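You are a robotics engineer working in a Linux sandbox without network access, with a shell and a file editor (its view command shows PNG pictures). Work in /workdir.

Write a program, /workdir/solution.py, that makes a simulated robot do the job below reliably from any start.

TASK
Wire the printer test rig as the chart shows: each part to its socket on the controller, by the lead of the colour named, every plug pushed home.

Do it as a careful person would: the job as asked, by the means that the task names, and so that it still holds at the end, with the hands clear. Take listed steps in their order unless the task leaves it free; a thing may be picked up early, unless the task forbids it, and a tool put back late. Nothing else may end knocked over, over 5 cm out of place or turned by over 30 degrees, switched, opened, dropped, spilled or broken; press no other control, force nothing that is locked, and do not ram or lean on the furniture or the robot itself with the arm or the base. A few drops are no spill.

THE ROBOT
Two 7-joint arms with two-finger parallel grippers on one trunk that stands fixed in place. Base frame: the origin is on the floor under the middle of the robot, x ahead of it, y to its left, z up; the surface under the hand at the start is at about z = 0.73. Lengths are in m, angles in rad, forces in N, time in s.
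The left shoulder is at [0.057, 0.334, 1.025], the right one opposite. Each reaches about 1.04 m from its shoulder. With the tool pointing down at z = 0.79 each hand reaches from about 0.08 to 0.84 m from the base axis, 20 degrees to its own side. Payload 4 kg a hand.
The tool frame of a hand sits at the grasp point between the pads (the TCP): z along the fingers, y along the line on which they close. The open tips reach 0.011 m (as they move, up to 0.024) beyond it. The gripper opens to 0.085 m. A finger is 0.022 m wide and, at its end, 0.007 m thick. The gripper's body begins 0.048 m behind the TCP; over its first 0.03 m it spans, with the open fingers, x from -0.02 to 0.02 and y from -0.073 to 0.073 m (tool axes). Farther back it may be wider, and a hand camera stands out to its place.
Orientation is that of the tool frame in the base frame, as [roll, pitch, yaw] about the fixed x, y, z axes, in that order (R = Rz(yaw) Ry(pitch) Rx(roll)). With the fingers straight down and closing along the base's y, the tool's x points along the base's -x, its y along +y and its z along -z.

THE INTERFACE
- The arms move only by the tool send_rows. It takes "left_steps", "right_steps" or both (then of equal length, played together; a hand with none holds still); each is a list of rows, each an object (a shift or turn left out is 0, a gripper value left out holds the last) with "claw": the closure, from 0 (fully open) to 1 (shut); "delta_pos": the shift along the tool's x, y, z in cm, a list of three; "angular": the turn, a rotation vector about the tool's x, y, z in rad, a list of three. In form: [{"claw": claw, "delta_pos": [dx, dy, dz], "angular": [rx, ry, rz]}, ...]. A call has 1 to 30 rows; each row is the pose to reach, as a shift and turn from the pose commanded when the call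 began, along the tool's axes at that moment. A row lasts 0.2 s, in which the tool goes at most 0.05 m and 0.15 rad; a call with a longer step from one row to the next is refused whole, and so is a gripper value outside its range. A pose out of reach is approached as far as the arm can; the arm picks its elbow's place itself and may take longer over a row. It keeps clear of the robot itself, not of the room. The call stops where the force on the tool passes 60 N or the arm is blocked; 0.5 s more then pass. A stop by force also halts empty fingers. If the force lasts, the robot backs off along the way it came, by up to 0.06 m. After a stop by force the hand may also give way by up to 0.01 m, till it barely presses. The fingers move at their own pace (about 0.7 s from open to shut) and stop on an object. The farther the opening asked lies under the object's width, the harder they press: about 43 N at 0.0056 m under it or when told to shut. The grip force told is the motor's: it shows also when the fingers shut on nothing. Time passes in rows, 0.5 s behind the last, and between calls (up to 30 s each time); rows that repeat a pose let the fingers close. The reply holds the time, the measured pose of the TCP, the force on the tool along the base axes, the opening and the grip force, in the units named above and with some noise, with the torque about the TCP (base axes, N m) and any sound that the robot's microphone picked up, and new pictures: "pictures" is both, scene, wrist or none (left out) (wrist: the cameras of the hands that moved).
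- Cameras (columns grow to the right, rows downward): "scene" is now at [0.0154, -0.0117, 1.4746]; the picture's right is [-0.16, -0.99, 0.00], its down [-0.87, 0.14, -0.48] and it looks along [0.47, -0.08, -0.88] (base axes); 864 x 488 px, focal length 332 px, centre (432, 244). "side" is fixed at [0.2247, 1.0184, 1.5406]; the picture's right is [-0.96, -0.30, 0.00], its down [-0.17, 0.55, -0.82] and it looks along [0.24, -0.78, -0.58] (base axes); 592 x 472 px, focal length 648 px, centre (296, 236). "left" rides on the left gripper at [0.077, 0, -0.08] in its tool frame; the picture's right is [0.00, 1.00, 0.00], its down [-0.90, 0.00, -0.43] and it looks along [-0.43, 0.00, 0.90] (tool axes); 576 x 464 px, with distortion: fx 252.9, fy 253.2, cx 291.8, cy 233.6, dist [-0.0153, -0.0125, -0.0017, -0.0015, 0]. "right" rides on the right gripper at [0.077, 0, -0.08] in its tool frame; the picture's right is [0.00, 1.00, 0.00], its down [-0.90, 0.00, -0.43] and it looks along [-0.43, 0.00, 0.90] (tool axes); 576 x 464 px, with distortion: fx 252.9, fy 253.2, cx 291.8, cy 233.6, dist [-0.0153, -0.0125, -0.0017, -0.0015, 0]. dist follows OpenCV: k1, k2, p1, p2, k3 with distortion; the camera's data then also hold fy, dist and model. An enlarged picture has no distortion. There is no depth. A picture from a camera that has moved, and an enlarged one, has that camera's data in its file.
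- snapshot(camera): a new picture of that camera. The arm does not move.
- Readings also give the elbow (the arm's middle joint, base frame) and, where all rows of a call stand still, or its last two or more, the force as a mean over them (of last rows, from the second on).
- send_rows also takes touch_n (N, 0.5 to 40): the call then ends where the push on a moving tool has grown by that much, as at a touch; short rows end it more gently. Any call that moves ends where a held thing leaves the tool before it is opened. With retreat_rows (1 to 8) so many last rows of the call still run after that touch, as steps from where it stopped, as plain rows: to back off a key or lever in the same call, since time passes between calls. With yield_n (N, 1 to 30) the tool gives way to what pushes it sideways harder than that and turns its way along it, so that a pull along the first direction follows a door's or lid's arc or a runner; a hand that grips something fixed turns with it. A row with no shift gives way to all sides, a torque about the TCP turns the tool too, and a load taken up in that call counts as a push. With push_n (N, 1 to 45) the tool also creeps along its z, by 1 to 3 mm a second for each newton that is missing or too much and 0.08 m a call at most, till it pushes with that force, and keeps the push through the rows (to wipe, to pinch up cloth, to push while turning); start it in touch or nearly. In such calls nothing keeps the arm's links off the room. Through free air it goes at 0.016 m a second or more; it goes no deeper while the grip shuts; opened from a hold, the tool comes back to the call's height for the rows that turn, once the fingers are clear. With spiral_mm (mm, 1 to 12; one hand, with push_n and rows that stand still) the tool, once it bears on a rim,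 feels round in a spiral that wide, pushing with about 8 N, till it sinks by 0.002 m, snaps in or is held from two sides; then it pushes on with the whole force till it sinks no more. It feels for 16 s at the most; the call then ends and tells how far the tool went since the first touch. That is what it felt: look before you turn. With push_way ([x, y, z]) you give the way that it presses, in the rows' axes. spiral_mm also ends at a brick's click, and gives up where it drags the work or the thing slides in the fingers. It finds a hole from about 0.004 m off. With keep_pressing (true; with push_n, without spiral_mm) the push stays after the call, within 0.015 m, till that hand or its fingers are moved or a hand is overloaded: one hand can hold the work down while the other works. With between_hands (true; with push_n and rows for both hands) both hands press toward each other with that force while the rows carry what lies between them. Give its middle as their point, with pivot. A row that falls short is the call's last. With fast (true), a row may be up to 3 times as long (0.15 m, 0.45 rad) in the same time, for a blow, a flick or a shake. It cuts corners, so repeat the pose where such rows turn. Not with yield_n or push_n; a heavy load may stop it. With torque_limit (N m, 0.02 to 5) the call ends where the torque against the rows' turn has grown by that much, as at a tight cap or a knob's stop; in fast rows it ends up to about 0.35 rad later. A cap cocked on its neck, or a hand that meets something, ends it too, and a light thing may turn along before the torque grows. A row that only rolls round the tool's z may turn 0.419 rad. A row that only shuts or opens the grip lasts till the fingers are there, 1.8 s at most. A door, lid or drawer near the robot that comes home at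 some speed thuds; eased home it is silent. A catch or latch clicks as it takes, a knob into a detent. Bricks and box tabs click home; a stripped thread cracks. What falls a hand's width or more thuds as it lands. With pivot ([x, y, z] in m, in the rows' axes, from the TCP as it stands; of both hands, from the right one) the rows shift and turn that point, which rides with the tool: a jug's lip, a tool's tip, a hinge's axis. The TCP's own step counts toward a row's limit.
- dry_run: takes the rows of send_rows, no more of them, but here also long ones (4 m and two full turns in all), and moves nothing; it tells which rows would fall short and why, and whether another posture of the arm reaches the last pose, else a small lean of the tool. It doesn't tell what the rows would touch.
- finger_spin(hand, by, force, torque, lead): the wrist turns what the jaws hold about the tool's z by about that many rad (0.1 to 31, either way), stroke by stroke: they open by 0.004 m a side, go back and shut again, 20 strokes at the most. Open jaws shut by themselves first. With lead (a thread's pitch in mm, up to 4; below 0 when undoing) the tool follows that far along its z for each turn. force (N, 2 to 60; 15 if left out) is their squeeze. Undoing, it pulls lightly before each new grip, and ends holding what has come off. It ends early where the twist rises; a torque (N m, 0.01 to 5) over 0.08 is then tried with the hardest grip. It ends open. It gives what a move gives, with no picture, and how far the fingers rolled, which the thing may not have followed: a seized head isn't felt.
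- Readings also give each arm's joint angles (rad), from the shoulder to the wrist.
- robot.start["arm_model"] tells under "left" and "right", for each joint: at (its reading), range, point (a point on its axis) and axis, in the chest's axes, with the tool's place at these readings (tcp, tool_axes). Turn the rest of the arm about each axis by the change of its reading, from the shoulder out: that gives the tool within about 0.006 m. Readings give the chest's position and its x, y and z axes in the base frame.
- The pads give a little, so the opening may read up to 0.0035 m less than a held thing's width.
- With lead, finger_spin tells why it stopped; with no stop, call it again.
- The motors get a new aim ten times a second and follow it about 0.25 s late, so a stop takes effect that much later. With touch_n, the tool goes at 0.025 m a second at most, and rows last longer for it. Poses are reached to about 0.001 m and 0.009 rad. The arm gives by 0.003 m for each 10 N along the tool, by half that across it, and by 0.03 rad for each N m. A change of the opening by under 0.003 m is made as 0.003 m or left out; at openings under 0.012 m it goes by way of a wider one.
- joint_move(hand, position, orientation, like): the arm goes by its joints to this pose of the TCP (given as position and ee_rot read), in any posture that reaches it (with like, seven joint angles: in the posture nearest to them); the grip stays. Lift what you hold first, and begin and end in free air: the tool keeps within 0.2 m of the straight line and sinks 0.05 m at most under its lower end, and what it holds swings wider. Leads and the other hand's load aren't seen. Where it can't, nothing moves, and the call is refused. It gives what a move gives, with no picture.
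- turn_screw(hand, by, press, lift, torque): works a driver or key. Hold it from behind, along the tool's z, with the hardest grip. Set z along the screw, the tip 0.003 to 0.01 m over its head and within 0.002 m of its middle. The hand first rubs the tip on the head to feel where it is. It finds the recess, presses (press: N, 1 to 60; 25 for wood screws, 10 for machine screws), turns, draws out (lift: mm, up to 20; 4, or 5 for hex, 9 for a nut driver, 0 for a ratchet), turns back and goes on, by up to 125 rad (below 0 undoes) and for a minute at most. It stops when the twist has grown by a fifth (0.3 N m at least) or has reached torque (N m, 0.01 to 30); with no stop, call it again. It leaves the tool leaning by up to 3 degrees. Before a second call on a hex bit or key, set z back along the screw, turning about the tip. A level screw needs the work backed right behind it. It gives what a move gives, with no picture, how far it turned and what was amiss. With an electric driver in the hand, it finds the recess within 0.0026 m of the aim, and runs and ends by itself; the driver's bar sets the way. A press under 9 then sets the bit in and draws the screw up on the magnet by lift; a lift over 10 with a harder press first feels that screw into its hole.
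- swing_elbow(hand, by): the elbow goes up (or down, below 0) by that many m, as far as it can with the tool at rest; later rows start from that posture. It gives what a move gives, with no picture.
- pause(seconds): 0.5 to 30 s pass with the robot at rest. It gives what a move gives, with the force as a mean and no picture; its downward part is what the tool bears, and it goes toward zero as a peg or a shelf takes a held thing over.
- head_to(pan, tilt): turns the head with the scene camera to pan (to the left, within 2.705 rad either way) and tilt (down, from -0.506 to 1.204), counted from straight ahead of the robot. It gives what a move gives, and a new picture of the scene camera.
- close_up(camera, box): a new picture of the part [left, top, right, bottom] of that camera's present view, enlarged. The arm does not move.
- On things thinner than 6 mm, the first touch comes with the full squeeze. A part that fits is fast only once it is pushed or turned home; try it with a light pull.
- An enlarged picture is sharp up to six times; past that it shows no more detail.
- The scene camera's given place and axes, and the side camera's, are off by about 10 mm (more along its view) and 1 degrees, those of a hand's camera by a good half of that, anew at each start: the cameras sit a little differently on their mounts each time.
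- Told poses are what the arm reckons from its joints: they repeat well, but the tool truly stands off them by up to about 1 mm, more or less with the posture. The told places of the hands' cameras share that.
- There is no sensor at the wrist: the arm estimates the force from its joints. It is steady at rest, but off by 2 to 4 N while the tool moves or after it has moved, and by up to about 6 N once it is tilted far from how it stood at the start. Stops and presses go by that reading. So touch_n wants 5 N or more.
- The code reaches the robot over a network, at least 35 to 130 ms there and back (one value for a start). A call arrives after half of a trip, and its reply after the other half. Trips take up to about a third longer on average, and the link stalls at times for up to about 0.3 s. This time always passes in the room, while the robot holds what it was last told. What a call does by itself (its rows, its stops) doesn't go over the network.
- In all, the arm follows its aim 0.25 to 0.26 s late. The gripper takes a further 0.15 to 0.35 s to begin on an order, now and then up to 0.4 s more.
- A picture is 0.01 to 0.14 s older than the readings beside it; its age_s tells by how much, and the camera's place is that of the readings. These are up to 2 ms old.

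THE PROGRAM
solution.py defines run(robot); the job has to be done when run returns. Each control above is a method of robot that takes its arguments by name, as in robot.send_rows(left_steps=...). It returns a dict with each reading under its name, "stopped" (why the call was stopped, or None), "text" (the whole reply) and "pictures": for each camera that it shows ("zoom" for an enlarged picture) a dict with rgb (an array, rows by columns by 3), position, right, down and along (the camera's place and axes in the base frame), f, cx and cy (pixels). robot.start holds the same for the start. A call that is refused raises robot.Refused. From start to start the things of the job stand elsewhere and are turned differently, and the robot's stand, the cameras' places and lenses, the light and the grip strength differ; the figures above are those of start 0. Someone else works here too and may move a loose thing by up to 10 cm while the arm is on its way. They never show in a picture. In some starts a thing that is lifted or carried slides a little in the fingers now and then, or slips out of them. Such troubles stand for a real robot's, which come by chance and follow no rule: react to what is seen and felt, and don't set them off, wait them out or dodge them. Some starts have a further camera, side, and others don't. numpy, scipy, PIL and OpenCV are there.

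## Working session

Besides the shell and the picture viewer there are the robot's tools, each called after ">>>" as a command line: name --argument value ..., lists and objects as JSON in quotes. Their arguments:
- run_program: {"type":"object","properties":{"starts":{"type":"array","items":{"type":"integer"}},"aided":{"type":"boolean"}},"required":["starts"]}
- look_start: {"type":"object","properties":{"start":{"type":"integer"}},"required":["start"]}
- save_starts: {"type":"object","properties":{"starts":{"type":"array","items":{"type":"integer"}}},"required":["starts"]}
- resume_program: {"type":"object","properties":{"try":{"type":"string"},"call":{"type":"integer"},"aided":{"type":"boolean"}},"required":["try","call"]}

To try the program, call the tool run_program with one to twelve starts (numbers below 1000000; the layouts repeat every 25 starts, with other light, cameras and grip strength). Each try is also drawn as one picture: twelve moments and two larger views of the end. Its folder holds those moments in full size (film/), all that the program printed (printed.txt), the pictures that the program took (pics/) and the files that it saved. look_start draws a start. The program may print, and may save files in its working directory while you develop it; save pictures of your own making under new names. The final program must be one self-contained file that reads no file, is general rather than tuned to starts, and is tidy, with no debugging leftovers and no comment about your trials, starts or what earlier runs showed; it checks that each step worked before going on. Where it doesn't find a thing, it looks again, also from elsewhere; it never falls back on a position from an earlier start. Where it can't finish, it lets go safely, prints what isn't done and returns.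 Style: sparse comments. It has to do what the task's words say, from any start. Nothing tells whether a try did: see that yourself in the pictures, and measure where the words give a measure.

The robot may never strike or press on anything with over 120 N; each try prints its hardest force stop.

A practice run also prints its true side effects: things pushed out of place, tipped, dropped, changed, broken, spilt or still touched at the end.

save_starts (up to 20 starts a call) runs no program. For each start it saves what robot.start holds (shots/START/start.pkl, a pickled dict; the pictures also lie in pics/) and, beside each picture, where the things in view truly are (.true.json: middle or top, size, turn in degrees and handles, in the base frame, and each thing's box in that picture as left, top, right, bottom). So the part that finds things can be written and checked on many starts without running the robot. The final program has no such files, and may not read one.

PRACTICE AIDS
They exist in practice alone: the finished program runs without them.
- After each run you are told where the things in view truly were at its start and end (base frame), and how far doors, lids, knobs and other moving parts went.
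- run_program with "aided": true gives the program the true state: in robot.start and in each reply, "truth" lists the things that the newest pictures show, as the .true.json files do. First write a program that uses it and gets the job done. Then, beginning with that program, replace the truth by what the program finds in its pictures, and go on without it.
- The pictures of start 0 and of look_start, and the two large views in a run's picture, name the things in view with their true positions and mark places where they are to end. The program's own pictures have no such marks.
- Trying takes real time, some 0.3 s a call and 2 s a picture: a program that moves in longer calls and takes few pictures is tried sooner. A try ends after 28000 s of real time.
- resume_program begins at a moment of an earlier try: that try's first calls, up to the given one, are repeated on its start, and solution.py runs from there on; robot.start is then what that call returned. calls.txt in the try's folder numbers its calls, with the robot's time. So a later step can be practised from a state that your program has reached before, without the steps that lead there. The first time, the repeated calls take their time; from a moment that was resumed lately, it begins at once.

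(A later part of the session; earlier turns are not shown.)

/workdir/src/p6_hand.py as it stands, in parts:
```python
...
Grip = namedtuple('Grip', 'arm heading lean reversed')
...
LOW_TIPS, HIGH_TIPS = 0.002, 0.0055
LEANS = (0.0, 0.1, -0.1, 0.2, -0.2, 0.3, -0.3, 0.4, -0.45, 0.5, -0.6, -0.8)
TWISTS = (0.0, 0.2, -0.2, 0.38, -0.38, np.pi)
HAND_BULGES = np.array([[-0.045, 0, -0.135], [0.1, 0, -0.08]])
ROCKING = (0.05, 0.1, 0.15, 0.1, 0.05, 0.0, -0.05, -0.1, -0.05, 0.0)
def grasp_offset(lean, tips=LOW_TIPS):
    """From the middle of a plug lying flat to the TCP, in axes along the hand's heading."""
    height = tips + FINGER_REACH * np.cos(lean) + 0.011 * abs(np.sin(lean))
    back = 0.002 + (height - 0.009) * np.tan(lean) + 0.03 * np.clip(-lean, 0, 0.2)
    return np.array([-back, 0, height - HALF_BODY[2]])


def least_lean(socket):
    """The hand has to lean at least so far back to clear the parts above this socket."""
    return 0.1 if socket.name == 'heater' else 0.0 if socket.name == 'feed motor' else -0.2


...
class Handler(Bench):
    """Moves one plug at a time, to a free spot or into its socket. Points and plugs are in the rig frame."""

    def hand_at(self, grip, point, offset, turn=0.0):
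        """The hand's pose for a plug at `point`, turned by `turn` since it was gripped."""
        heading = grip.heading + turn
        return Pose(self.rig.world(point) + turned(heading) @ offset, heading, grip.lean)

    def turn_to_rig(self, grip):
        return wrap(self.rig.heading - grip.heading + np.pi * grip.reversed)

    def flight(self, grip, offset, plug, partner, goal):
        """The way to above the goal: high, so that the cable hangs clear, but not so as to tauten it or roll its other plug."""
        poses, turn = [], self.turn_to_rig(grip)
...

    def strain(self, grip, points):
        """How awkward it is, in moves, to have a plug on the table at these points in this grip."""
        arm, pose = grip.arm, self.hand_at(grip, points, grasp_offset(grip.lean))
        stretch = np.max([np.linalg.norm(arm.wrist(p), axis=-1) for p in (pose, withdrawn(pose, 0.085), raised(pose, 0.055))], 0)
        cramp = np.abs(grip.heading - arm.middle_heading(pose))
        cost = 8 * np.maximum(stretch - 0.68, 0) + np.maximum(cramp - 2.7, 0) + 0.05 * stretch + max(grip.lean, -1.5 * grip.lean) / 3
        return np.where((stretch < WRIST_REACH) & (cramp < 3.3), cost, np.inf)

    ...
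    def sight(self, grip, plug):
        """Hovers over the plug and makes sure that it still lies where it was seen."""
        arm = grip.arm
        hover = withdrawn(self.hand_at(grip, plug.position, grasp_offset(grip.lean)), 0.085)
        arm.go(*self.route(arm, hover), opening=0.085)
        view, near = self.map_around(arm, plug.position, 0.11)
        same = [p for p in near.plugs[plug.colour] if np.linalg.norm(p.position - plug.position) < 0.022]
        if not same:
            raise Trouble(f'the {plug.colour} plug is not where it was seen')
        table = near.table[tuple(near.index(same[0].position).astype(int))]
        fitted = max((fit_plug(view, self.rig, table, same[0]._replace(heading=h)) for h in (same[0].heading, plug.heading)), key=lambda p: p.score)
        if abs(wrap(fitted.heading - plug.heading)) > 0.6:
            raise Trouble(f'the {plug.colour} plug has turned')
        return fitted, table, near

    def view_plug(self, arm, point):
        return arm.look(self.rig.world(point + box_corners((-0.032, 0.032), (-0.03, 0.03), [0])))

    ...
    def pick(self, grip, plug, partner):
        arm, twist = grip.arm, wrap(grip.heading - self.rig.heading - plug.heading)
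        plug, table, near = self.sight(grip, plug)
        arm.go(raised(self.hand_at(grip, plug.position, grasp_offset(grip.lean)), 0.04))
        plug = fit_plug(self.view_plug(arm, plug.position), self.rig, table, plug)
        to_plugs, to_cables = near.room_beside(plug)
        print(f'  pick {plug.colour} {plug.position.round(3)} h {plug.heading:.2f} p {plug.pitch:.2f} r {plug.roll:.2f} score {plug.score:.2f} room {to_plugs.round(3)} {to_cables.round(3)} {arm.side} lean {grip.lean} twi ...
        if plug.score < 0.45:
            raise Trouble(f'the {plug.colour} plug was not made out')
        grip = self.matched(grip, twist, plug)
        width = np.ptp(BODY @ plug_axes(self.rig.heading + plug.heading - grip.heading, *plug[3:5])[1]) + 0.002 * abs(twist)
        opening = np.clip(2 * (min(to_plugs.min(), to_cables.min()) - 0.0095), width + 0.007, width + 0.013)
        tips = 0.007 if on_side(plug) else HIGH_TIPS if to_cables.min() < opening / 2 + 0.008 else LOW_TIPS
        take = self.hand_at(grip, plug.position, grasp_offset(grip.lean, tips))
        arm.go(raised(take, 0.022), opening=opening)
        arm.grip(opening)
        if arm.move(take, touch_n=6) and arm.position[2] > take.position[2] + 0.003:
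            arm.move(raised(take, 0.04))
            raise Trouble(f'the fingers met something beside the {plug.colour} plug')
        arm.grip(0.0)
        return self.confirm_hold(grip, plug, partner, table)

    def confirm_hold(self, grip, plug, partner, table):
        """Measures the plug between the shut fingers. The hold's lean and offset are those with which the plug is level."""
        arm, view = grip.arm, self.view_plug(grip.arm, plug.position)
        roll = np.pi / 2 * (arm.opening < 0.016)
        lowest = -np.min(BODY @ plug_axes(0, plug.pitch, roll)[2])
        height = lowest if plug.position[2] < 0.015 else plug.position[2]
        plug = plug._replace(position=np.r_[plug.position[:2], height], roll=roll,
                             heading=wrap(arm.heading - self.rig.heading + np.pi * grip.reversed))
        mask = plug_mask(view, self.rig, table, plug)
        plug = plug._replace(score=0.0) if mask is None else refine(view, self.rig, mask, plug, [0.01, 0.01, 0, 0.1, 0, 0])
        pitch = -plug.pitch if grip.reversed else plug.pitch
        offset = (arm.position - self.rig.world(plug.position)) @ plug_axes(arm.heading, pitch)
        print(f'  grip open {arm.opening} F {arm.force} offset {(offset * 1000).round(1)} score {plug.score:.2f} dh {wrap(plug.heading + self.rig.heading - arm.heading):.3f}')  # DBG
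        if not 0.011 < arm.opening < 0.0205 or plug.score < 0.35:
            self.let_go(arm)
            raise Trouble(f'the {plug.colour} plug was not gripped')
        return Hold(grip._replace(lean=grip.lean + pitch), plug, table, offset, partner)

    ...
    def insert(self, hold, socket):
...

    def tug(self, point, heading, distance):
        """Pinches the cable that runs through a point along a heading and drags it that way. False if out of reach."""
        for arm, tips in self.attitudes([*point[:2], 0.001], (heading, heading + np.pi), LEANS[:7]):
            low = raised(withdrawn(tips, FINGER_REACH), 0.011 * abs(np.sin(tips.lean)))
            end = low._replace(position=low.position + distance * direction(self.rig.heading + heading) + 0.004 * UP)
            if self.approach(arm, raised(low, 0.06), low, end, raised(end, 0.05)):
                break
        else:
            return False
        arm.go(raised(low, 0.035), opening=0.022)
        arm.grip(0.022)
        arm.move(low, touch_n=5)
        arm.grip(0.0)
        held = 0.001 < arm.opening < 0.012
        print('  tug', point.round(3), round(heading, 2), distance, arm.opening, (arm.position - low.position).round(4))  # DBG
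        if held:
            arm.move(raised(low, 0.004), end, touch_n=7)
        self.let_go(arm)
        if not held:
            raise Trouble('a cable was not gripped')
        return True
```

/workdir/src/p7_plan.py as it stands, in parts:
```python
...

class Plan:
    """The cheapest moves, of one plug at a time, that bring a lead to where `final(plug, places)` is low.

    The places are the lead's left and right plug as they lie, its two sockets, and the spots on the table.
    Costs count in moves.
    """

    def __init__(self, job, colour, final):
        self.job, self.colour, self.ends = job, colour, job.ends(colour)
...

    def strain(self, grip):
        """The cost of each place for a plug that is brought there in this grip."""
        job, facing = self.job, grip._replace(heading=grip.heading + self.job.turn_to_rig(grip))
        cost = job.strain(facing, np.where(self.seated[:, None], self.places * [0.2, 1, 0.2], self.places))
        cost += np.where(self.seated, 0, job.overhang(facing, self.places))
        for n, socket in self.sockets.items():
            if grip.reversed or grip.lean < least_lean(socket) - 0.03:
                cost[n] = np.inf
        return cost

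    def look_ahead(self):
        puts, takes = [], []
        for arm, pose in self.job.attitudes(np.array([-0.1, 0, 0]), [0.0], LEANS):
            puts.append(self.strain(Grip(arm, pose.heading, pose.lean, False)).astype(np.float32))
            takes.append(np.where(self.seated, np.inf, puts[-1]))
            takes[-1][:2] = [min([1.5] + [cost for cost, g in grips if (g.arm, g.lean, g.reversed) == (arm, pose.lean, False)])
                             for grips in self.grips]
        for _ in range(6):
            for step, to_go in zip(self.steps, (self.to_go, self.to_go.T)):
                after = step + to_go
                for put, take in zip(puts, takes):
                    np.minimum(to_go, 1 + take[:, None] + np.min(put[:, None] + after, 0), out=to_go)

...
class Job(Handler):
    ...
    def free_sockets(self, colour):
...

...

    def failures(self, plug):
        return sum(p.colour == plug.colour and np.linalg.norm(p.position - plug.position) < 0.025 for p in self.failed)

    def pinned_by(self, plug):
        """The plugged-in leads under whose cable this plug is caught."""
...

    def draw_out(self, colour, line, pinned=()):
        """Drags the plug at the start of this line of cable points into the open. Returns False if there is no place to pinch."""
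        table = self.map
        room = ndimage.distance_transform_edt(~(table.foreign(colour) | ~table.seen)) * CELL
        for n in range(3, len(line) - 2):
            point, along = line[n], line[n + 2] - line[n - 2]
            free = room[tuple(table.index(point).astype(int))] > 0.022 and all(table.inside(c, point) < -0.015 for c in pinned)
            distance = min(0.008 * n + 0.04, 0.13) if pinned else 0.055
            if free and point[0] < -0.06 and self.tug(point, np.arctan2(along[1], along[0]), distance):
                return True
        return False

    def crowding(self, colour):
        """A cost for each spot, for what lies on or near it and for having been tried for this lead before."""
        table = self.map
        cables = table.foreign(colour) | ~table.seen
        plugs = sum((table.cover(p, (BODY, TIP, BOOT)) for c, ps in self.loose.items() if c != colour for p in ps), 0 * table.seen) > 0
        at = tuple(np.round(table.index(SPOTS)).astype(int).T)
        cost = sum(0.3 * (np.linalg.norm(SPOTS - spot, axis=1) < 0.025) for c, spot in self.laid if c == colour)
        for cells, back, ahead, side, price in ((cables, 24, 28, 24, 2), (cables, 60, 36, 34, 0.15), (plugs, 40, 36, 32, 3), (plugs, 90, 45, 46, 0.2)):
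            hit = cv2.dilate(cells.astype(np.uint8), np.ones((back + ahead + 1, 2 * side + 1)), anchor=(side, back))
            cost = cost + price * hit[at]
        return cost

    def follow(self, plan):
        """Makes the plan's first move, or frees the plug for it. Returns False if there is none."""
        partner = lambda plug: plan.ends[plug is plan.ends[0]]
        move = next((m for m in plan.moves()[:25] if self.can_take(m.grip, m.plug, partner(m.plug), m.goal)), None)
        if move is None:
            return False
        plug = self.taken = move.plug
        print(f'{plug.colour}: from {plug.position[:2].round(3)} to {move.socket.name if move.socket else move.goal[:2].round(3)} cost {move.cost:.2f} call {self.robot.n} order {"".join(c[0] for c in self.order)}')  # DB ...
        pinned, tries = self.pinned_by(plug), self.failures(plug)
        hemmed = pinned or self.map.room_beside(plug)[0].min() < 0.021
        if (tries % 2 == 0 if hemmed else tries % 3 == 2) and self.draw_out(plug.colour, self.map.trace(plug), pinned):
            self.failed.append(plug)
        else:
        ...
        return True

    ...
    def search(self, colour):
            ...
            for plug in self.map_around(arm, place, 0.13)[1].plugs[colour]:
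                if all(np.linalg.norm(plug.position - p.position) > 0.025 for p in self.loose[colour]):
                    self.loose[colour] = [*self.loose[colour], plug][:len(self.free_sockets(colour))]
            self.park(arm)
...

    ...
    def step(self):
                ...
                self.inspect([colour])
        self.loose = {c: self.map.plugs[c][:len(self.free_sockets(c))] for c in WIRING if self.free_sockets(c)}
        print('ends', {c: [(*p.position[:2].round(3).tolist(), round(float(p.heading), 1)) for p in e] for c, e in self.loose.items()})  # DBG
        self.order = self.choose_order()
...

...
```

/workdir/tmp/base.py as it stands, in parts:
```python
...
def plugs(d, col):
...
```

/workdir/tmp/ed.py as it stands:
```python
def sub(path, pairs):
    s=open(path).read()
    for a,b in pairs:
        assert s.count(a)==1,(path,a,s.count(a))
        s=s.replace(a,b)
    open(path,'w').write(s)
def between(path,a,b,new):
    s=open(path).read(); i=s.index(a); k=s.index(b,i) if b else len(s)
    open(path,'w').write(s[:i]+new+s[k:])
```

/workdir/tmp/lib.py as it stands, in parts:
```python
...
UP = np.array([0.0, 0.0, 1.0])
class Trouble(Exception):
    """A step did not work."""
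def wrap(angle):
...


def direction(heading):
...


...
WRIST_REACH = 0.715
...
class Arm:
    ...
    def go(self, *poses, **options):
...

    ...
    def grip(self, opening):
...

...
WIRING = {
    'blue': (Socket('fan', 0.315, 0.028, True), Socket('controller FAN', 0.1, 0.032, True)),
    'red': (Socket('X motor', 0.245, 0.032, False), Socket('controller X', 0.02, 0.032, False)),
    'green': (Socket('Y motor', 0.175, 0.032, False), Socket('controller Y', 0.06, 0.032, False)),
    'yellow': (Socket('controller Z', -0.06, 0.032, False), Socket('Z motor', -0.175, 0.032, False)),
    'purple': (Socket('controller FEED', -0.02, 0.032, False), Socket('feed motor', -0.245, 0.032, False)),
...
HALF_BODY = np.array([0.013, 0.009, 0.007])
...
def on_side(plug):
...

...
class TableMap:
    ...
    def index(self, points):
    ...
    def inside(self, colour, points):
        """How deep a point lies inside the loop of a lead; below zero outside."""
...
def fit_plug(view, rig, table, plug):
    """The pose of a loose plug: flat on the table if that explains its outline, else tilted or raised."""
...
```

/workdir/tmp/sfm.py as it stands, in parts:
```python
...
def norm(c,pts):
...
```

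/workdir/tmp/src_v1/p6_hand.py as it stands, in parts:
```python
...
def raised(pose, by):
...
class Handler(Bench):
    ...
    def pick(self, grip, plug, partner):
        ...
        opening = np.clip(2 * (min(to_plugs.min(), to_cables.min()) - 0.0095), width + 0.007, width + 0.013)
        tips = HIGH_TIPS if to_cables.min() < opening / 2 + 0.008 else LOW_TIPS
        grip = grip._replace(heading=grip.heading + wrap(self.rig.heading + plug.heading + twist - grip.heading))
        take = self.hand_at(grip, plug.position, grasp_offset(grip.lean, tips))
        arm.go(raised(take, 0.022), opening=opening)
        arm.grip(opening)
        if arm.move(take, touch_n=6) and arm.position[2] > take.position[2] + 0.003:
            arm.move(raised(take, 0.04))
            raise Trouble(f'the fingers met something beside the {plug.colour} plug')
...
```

```bash
cd /workdir && python3 - <<'E'
import sys; sys.path.insert(0,'tmp')
from ed import *
H='src/p6_hand.py'; J='src/p7_plan.py'
sub(H,[
("0.03 * np.clip(-lean, 0, 0.2)","0.03 * np.clip(-lean, 0, 0.3)"),
("== 'feed motor' else -0.2","== 'feed motor' else -0.3"),
("[[-0.045, 0, -0.135], [0.1, 0, -0.08]]","[[-0.045, 0, -0.135], [0.1, 0, -0.08], [0, 0.06, -0.06], [0, -0.06, -0.06]]"),
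("    def strain(self, grip, points):","    def strain(self, grip, points, margin=0.0):"),
("(stretch < WRIST_REACH) & (cramp < 3.3)","(stretch + margin < WRIST_REACH) & (cramp < 3.3)"),
("""        arm.go(raised(self.hand_at(grip, plug.position, grasp_offset(grip.lean)), 0.04))
""","""        arm.go(raised(self.hand_at(grip, plug.position, grasp_offset(grip.lean)), 0.04), opening=0.05, touch_n=10)
"""),
("""        tips = 0.007 if on_side(plug) else HIGH_TIPS if to_cables.min() < opening / 2 + 0.008 else LOW_TIPS
        take = self.hand_at(grip, plug.position, grasp_offset(grip.lean, tips))
        arm.go(raised(take, 0.022), opening=opening)
""","""        tips = HIGH_TIPS if to_cables.min() < opening / 2 + 0.008 else LOW_TIPS
        if on_side(plug) and not WIRING[plug.colour][0].round:
            tips = 0.009
        level = plug.position[2] if plug.position[2] > 0.016 else HALF_BODY[2]
        take = self.hand_at(grip, [*plug.position[:2], level], grasp_offset(grip.lean, tips))
        arm.go(raised(take, 0.026), opening=opening, touch_n=10)
"""),
("        height = lowest if plug.position[2] < 0.015 else plug.position[2]\n","        height = plug.position[2] if plug.position[2] > 0.016 else lowest\n"),
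('''    def tug(self, point, heading, distance):
        """Pinches the cable that runs through a point along a heading and drags it that way. False if out of reach."""
''','''    def tug(self, point, heading, drag):
        """Pinches the cable that runs through a point along a heading, and drags it. False if out of reach."""
'''),
("low.position + distance * direction(self.rig.heading + heading) + 0.004 * UP","low.position + self.rig.axes @ drag + 0.004 * UP"),
("round(heading, 2), distance, arm","round(heading, 2), drag.round(3), arm"),
("(heading, heading + np.pi), LEANS[:7])","(heading, heading + np.pi), LEANS[:9])"),
("        arm.go(raised(low, 0.035), opening=0.022)\n","        arm.go(raised(low, 0.035), opening=0.022, touch_n=10)\n"),
])
between(H,"        same = [p for p in near.plugs","    def view_plug(",'''        table = near.table[tuple(near.index(plug.position).astype(int))]
        guesses = [plug] + [p for p in near.plugs[plug.colour] if np.linalg.norm(p.position - plug.position) < 0.03]
        fitted = max((fit_plug(view, self.rig, table, guess) for guess in guesses), key=lambda p: p.score)
        if fitted.score < 0.45 or np.linalg.norm((fitted.position - plug.position)[:2]) > 0.035:
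            raise Trouble(f'the {plug.colour} plug is not where it was seen')
        if abs(wrap(fitted.heading - plug.heading)) > 0.6:
            self.sighted = fitted
            raise Trouble(f'the {plug.colour} plug points another way')
        return fitted, table, near

''')
sub(H,[("""        arm.grip(0.0)
        return self.confirm_hold""","""        arm.grip(0.0)
        self.sighted = None
        return self.confirm_hold"""),
('''Points and plugs are in the rig frame."""

''','''Points and plugs are in the rig frame."""

    sighted = None

''')])
between(J,"        for n in range(3, len(line) - 2):","    def crowding(",'''        for n in range(3, min(len(line) - 2, 17)):
            point, along = line[n], (line[n + 2] - line[n - 2]) / np.linalg.norm(line[n + 2] - line[n - 2])
            if along[0] > 0.3:
                break
            free = room[tuple(table.index(point).astype(int))] > 0.022 and all(table.inside(c, point) < -0.015 for c in pinned)
            way = along - [0.7, 0, 0]
            drag = way / np.linalg.norm(way) * (min(0.008 * n + 0.04, 0.11) if pinned else 0.05)
            if free and point[0] < -0.06 and any(self.tug(point, np.arctan2(along[1], along[0]), drag * share) for share in (1, 0.5)):
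                return True
        return False

''')
sub(J,[("Drags the plug at the start of this line of cable points into the open.","Drags the plug at the start of this line of cable points away from the rig."),
("    def strain(self, grip):","    def strain(self, grip, margin=0.0):"),
("self.places * [0.2, 1, 0.2], self.places))","self.places * [0.2, 1, 0.2], self.places), margin)"),
("""            puts.append(self.strain(Grip(arm, pose.heading, pose.lean, False)).astype(np.float32))
            takes.append(np.where(self.seated, np.inf, puts[-1]))
""","""            grip = Grip(arm, pose.heading, pose.lean, False)
            puts.append(self.strain(grip).astype(np.float32))
            takes.append(np.where(self.seated, np.inf, self.strain(grip, 0.018)).astype(np.float32))
"""),
("""        self.loose = {c: self.map.plugs[c][:len(self.free_sockets(c))] for c in WIRING if self.free_sockets(c)}
""","""        self.loose = {c: [self.corrected(p) for p in self.map.plugs[c][:len(self.free_sockets(c))]] for c in WIRING if self.free_sockets(c)}
"""),
("    def failures(self, plug):\n        return sum(p.colour == plug.colour and np.linalg.norm(p.position - plug.position) < 0.025 for p in self.failed)\n",
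'''    def corrected(self, plug):
        return plug._replace(heading=self.sighted.heading) if self.sighted and same(plug, self.sighted) else plug
'''),
("self.pinned_by(plug), self.failures(plug)","self.pinned_by(plug), sum(same(plug, p) for p in self.failed)"),
("class Plan:",'''def same(plug, other):
    return plug.colour == other.colour and np.linalg.norm((plug.position - other.position)[:2]) < 0.025


class Plan:'''),
("all(np.linalg.norm(plug.position - p.position) > 0.025 for p in self.loose[colour])","not any(same(plug, p) for p in self.loose[colour])"),
])
E
tmp/build.sh; (python3 tmp/t11.py 2 3 9 > tmp/o1.txt 2>&1 &  python3 tmp/t11.py 1 6 10 > tmp/o2.txt 2>&1; wait); cat tmp/o1.txt tmp/o2.txt
```

```text
2 -3.1 18 7s oR-0.2>(190,180) oR-0.2>(190,240) rL-0.1>cX rR-0.1>Xm gR0>Ym gR0>cY bL-0.1>cFAN bL0>(90,-30) bR-0.3>fan pL0>cFEED pL0>feedm yL0>Zm yL0>cZ oR-0.45>(130,0) oR-0.45>(190,60) oL-0.1>cHEAT oL-0.3>(90,-285) oL0.1>heater
3 3.1 19 7s oR-0.1>(170,285) oR-0.2>(190,225) rR0>Xm rL-0.2>cX bL-0.1>cFAN bL-0.1>(90,-30) bR-0.3>fan pL-0.2>(90,-255) pL0>feedm pL-0.2>cFEED yL0>Zm yL0>cZ oR-0.3>(150,45) oR-0.2>(150,105) oL-0.2>cHEAT oL-0.3>(90,-285) oL0.1>heater gR0>Ym gR0>cY
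9 -3.1 18 7s oR-0.45>(210,150) oR-0.3>(190,210) rR-0.2>Xm rL-0.3>cX gR-0.2>Ym gR-0.1>cY bL-0.1>cFAN bL-0.1>(90,-30) bR-0.3>fan pL0>cFEED pL0>feedm yL0>Zm yL0>cZ oR-0.45>(130,-30) oR-0.3>(130,30) oL-0.2>cHEAT oL-0.3>(90,-285) oL0.1>heater
1 -3.2 18 6s oR-0.2>(190,195) oR-0.2>(210,270) rR-0.2>Xm rR-0.2>cX gR-0.1>Ym gR0>cY bL-0.1>cFAN bL-0.1>(90,-30) bR-0.3>fan pL0>cFEED pL0>feedm yL-0.2>cZ yL-0.1>Zm oR-0.45>(150,30) oR-0.3>(90,90) oR-0.3>cHEAT oL-0.2>(70,-240) oL0.1>heater
6 0.0 17 6s oL0>(190,150) oL0>(190,210) rL0>Xm rR0.2>cX bL0.1>cFAN TUG tug bL0.4>fan pR0.1>cFEED pR0>feedm yR0>Zm yR0.1>cZ oL0>(210,-30) oL0>(190,30) oR0>cHEAT oR0.1>heater gL0>Ym gL0.1>cY
10 -3.1 22 8s oR0>(70,420) oR-0.1>(90,360) rR-0.2>Xm rL-0.3>cX gR-0.2>Ym gR-0.3>cY bL-0.1>cFAN bL-0.2>(90,-15) bR-0.3>fan pL0>cFEED pL0>feedm yL-0.2>Zm yL-0.1>cZ oR-0.3>(170,210) oR-0.2>(170,270) oR-0.45>(150,30) oR-0.45>(190,195) oL-0.45>(150,-45) oR-0.45>(130,15) oL-0.3>cHEAT oL-0.2>(70,-255) oL0.1>heater
```

```bash
cd /workdir && ls && wc -l src/*.py && cat src/p1_base.py src/p2_fit.py
```

```text
pics
runs
shots
solution.py
src
start0
tmp
   38 src/dev.py
  211 src/p1_base.py
   67 src/p2_fit.py
  150 src/p3_rig.py
  259 src/p4_plugs.py
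  113 src/p5_bench.py
  352 src/p6_hand.py
  296 src/p7_plan.py
 1486 total
"""Wires the printer test rig: each lead is walked to its part and its controller socket, one plug at a time."""
import itertools
from collections import namedtuple

import cv2
import numpy as np
from scipy import ndimage
from scipy.optimize import least_squares, linear_sum_assignment
from scipy.spatial.transform import Rotation

TABLE = 0.73
UP = np.array([0.0, 0.0, 1.0])


class Trouble(Exception):
    """A step did not work."""


def wrap(angle):
    return (angle + np.pi) % (2 * np.pi) - np.pi


def direction(heading):
    return np.array([np.cos(heading), np.sin(heading), 0.0])


def turned(heading):
    return Rotation.from_rotvec(heading * UP).as_matrix()


def hand_axes(heading, lean=0.0, roll=0.0):
    """Tool axes with the camera looking along `heading` and the fingers tipped that way by `lean`."""
    return Rotation.from_euler('ZXY', [heading, roll, np.pi - lean]).as_matrix()


# ---------------------------------------------------------------- cameras

class View:
    """A pinhole picture. `mount` corrects the told camera pose: a turn and a shift in the camera's axes."""

    def __init__(self, picture, mount=None):
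        self.rgb = picture.get('rgb')
        self.f = picture['f']
        self.centre = np.array([picture['cx'], picture['cy']]) - 0.5
        u, _, vt = np.linalg.svd(np.column_stack([picture['right'], picture['down'], picture['along']]))
        self.told = u @ vt, np.array(picture['position'], float)
        self.remount(np.zeros(6) if mount is None else mount)

    def remount(self, mount):
        axes, position = self.told
        self.axes = axes @ Rotation.from_rotvec(mount[:3]).as_matrix()
        self.position = position + axes @ mount[3:]
        return self

    def project(self, points):
        q = (np.asarray(points) - self.position) @ self.axes
        return self.centre + self.f * q[..., :2] / np.maximum(q[..., 2:], 1e-3)

    def cast(self, pixels, z):
        """Where the rays of these pixels meet the level plane at height z."""
        xy = (np.asarray(pixels, float) - self.centre) / self.f
        rays = np.concatenate([xy, np.ones_like(xy[..., :1])], -1) @ self.axes.T
        return self.position + rays * (z - self.position[2]) / np.minimum(rays[..., 2:], -1e-3)

    def covers(self, points, margin=0):
        uv = self.project(points)
        return np.all((uv >= margin) & (uv <= np.array(self.rgb.shape[1::-1]) - 1 - margin), -1)

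    def sample(self, points, image=None):
        uv = self.project(points).astype(np.float32)
        return cv2.remap(self.rgb if image is None else image, uv[..., 0], uv[..., 1], cv2.INTER_LINEAR)


def enlarged(robot, camera, whole, points, most=6.0):
    """The closest picture of `camera` that holds all the points; `whole` is its present full view."""
    size = np.array(whole.rgb.shape[1::-1], float)
    uv = whole.project(points).reshape(-1, 2)
    low, high = uv.min(0), uv.max(0)
    half = size / 2 * np.clip(((high - low) / size).max(), 1 / most, 1)
    middle = np.clip((low + high) / 2, half, size - half)
    box = np.round([*(middle - half), *(middle + half)]).astype(int).tolist()
    return robot.close_up(camera=camera, box=box)['pictures']['zoom']


# ---------------------------------------------------------------- arms

Pose = namedtuple('Pose', 'position heading lean roll', defaults=(0.0, 0.0))

PARK_JOINTS = [-1.0, 0.35, -0.64, 1.5, 0.21, 1.37, 1.92]
WRIST_LENGTH = 0.3095
WRIST_REACH = 0.715
FINGER_REACH = 0.0244


def raised(pose, by):
    return pose._replace(position=pose.position + by * UP)


def withdrawn(pose, by):
    return pose._replace(position=pose.position - by * hand_axes(*pose[1:])[:, 2])


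def claw_for(opening):
    return float(np.interp(opening, [0.0, 0.0173, 0.034, 0.0592, 0.0852], [1.0, 0.8, 0.6, 0.3, 0.0]))


class Arm:
    def __init__(self, robot, side):
        self.robot, self.side = robot, side
        self.sign = 1 if side == 'left' else -1
        self.shoulder = np.array(robot.start['chest position']) + [0.057, self.sign * 0.334, 0.0]
        self.home = Pose(np.array([0.42, self.sign * 0.55, 1.07]), self.sign * np.pi / 2)
        self.mount = np.zeros(6)
        self.heading = 0.0
        self.read(robot.start)
        self.camera = View(robot.start['pictures'][side])
        self.camera_in_tool = self.axes.T @ self.camera.axes, self.axes.T @ (self.camera.position - self.position)

    def read(self, reply):
        get = lambda name: reply[f'{self.side}_{name}']
        self.position = np.array(get('position'), float)
        self.axes = Rotation.from_euler('xyz', get('ee_rot')).as_matrix()
        self.force = np.array(reply.get(f'{self.side}_mean force', get('ft_force')), float)
        self.opening = get('opening')
        self.joints = np.array(get('joint angles'))
        y, z = self.axes[:, 1], self.axes[:, 2]
        self.heading += wrap(np.arctan2(-y[0], y[1]) - self.heading)
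        self.pose = Pose(self.position, self.heading, np.arcsin(z @ direction(self.heading)), np.arcsin(y[2]))
        return reply

    def wrist(self, pose):
        return pose.position - WRIST_LENGTH * hand_axes(*pose[1:])[:, 2] - self.shoulder

    def middle_heading(self, pose):
        """The heading that is about midway in the travel of the last joint, with the elbow out."""
        x, y, _ = self.wrist(pose).T
        return np.arctan2(y, x) + self.sign * (2.5 + 2.2 * np.maximum(np.hypot(x, y) - 0.56, 0))

    def unwound(self, pose):
        middle = self.middle_heading(pose)
        return pose._replace(heading=middle + wrap(pose.heading - middle))

    def between(self, poses, step, turn):
        last, out = self.pose, []
        for pose in poses:
            a, b = np.r_[last.position, last[1:]], np.r_[pose.position, pose[1:]]
            count = max(1, np.linalg.norm(b[:3] - a[:3]) / step, np.linalg.norm(b[3:] - a[3:]) / turn)
            out += [Pose(c[:3], *c[3:]) for c in np.linspace(a, b, int(np.ceil(count)) + 1)[1:]]
            last = pose
        return out

    def rows(self, poses):
        return [{'delta_pos': (100 * self.axes.T @ (p.position - self.position)).tolist(),
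                 'angular': Rotation.from_matrix(self.axes.T @ hand_axes(*p[1:])).as_rotvec().tolist()} for p in poses]

    def send(self, rows, **options):
        try:
            return self.read(self.robot.send_rows(**{f'{self.side}_steps': rows}, **options))
        except self.robot.Refused as refusal:
            raise Trouble(f'a move of the {self.side} arm was refused: {refusal}') from None

    def reaches(self, poses):
        if any(np.linalg.norm(self.wrist(p)) > WRIST_REACH for p in poses):
            return False
        try:
            reply = self.robot.dry_run(**{f'{self.side}_steps': self.rows(self.between(poses, 0.25, 0.7))})
        except self.robot.Refused:
            return False
        return 'short' not in reply['text']

    def move(self, *poses, step=0.04, opening=None, **options):
        """Goes through the poses. Returns why it stopped on the way, or None."""
        path = self.between(poses, step, 0.12)
        while path:
            part, path = path[:22], path[22:]
            rows = self.rows(part if path else part + part[-1:])
            if opening is not None:
                rows[0]['claw'] = claw_for(opening)
            self.heading = part[len(part) // 2].heading
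            reply = self.send(rows, **options)
            if reply['stopped']:
                return reply['stopped']
            if np.linalg.norm(self.position - part[-1].position) > 0.02 or abs(self.heading - part[-1].heading) > 0.15:
                return 'out of reach'
        return None

    def go(self, *poses, **options):
        reason = self.move(*poses, **options)
        if reason:
            raise Trouble(f'the {self.side} arm stopped: {reason}')

    def nudge(self, shift, turn, pivot):
        """Shifts and turns the commanded pose a little, keeping whatever load is on the tool, and rests there."""
        row = {'delta_pos': (100 * self.axes.T @ shift).tolist(), 'angular': (self.axes.T @ turn).tolist()}
        return self.send([row] * 3, pivot=pivot.tolist())

    def grip(self, opening):
        return self.send([{'claw': claw_for(opening)}] * 3)

    def look(self, points, most=4.0):
        axes, position = self.camera_in_tool
        self.camera.told = self.axes @ axes, self.position + self.axes @ position
        return View(enlarged(self.robot, self.side, self.camera.remount(self.mount), points, most), self.mount)

    def take_home_posture(self):
        self.go(self.pose._replace(position=np.r_[self.position[:2], max(self.position[2], self.home.position[2])]))
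        turn = Rotation.from_matrix(hand_axes(self.home.heading)).as_euler('xyz')
        self.heading = self.home.heading
        self.read(self.robot.joint_move(hand=self.side, position=self.home.position.tolist(),
                                        orientation=turn.tolist(), like=PARK_JOINTS))


# ---------------------------------------------------------------- outlines

def box_corners(xs, ys, zs):
    return np.array(list(itertools.product(xs, ys, zs)), float)


def outline(view, parts, count=90):
    """Samples along the silhouette of convex parts: point indices, blend between them, and outward normals."""
    flat = [view.project(p) for p in parts]
    hulls = [cv2.convexHull(f.astype(np.float32), returnPoints=False)[:, 0] for f in flat]
    total = sum(cv2.arcLength(f[h].astype(np.float32), True) for f, h in zip(flat, hulls))
    out, offset = [], 0
    for n, (f, hull) in enumerate(zip(flat, hulls)):
        edges = np.roll(f[hull], -1, 0) - f[hull]
        lengths = np.linalg.norm(edges, axis=1)
        ends = np.cumsum(lengths)
        at = np.arange(0, ends[-1], total / count)
        k = np.searchsorted(ends, at, side='right')
        blend = 1 - (ends[k] - at) / lengths[k]
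        points = f[hull][k] + blend[:, None] * edges[k]
        normals = edges[k][:, ::-1] * [1, -1] / lengths[k, None]
        normals *= np.sign(np.sum(normals * (points - f.mean(0)), 1))[:, None]
        free = np.ones(len(at), bool)
        for m, (g, other) in enumerate(zip(flat, hulls)):
            if m != n:
                shape = g[other].astype(np.float32)
                free &= [cv2.pointPolygonTest(shape, tuple(p), True) < -total / count / 2 for p in points.tolist()]
        out.append((offset + hull[k][free], offset + np.roll(hull, -1)[k][free], blend[free, None], normals[free]))
        offset += len(f)
    return [np.concatenate(column) for column in zip(*out)]


def fit_outline(sights, place, start, spread, searches, skip=None):
    """Fits place(x), a list of convex point clouds, to the edges of soft masks in (view, mask) pairs.

    Edges that face the picture direction `skip` are left out. Returns x and the share of the outline found.
    """
    start, spread = np.asarray(start, float), np.asarray(spread, float)
    moved, share = np.zeros(len(start)), 0.0
    for search in searches:
        x = start + spread * moved
        parts = place(x)
        clouds = [np.vstack(parts)] + [np.vstack(place(x + d)) for d in np.diag(spread * 1e-3)]
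        rows, gaps, weights = [], [], []
        for view, mask in sights:
            samples = outline(view, parts)
            a, b, blend, normals = samples if skip is None else [c[samples[3] @ skip < 0.7] for c in samples]
            uv = [view.project(c[a] * (1 - blend) + c[b] * blend) for c in clouds]
            scale = view.f / ((clouds[0].mean(0) - view.position) @ view.axes[:, 2])
            offsets = np.linspace(-1, 1, 41) * max(search * scale, 4)
            line = (uv[0][:, None] + offsets[:, None] * normals[:, None]).astype(np.float32)
            profile = cv2.remap(mask, line[..., 0], line[..., 1], cv2.INTER_LINEAR, borderMode=cv2.BORDER_REPLICATE) - 0.5
            falls = (profile[:, :-1] > 0) & (profile[:, 1:] <= 0)
            cross = offsets[:-1] + (offsets[1] - offsets[0]) * profile[:, :-1] / np.maximum(profile[:, :-1] - profile[:, 1:], 1e-6)
            nearest = np.argmin(np.where(falls, np.abs(cross), np.inf), 1)
            gap = cross[np.arange(len(a)), nearest] / scale
            found = falls.any(1)
            rows.append(np.column_stack([np.sum((w - uv[0]) * normals, 1) for w in uv[1:]]) * 1e3 / scale)
            gaps.append(np.where(found, gap, 0))
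            weights.append(found / (1 + (gap / (0.4 * search)) ** 2))
        rows, gaps, weights = np.vstack(rows), np.concatenate(gaps), np.concatenate(weights)
        share = float(np.mean(weights))
        scaled = rows.T * weights / search ** 2
        moved += np.linalg.solve(scaled @ rows + np.eye(len(x)), scaled @ gaps - moved)
    return start + spread * moved, share
```

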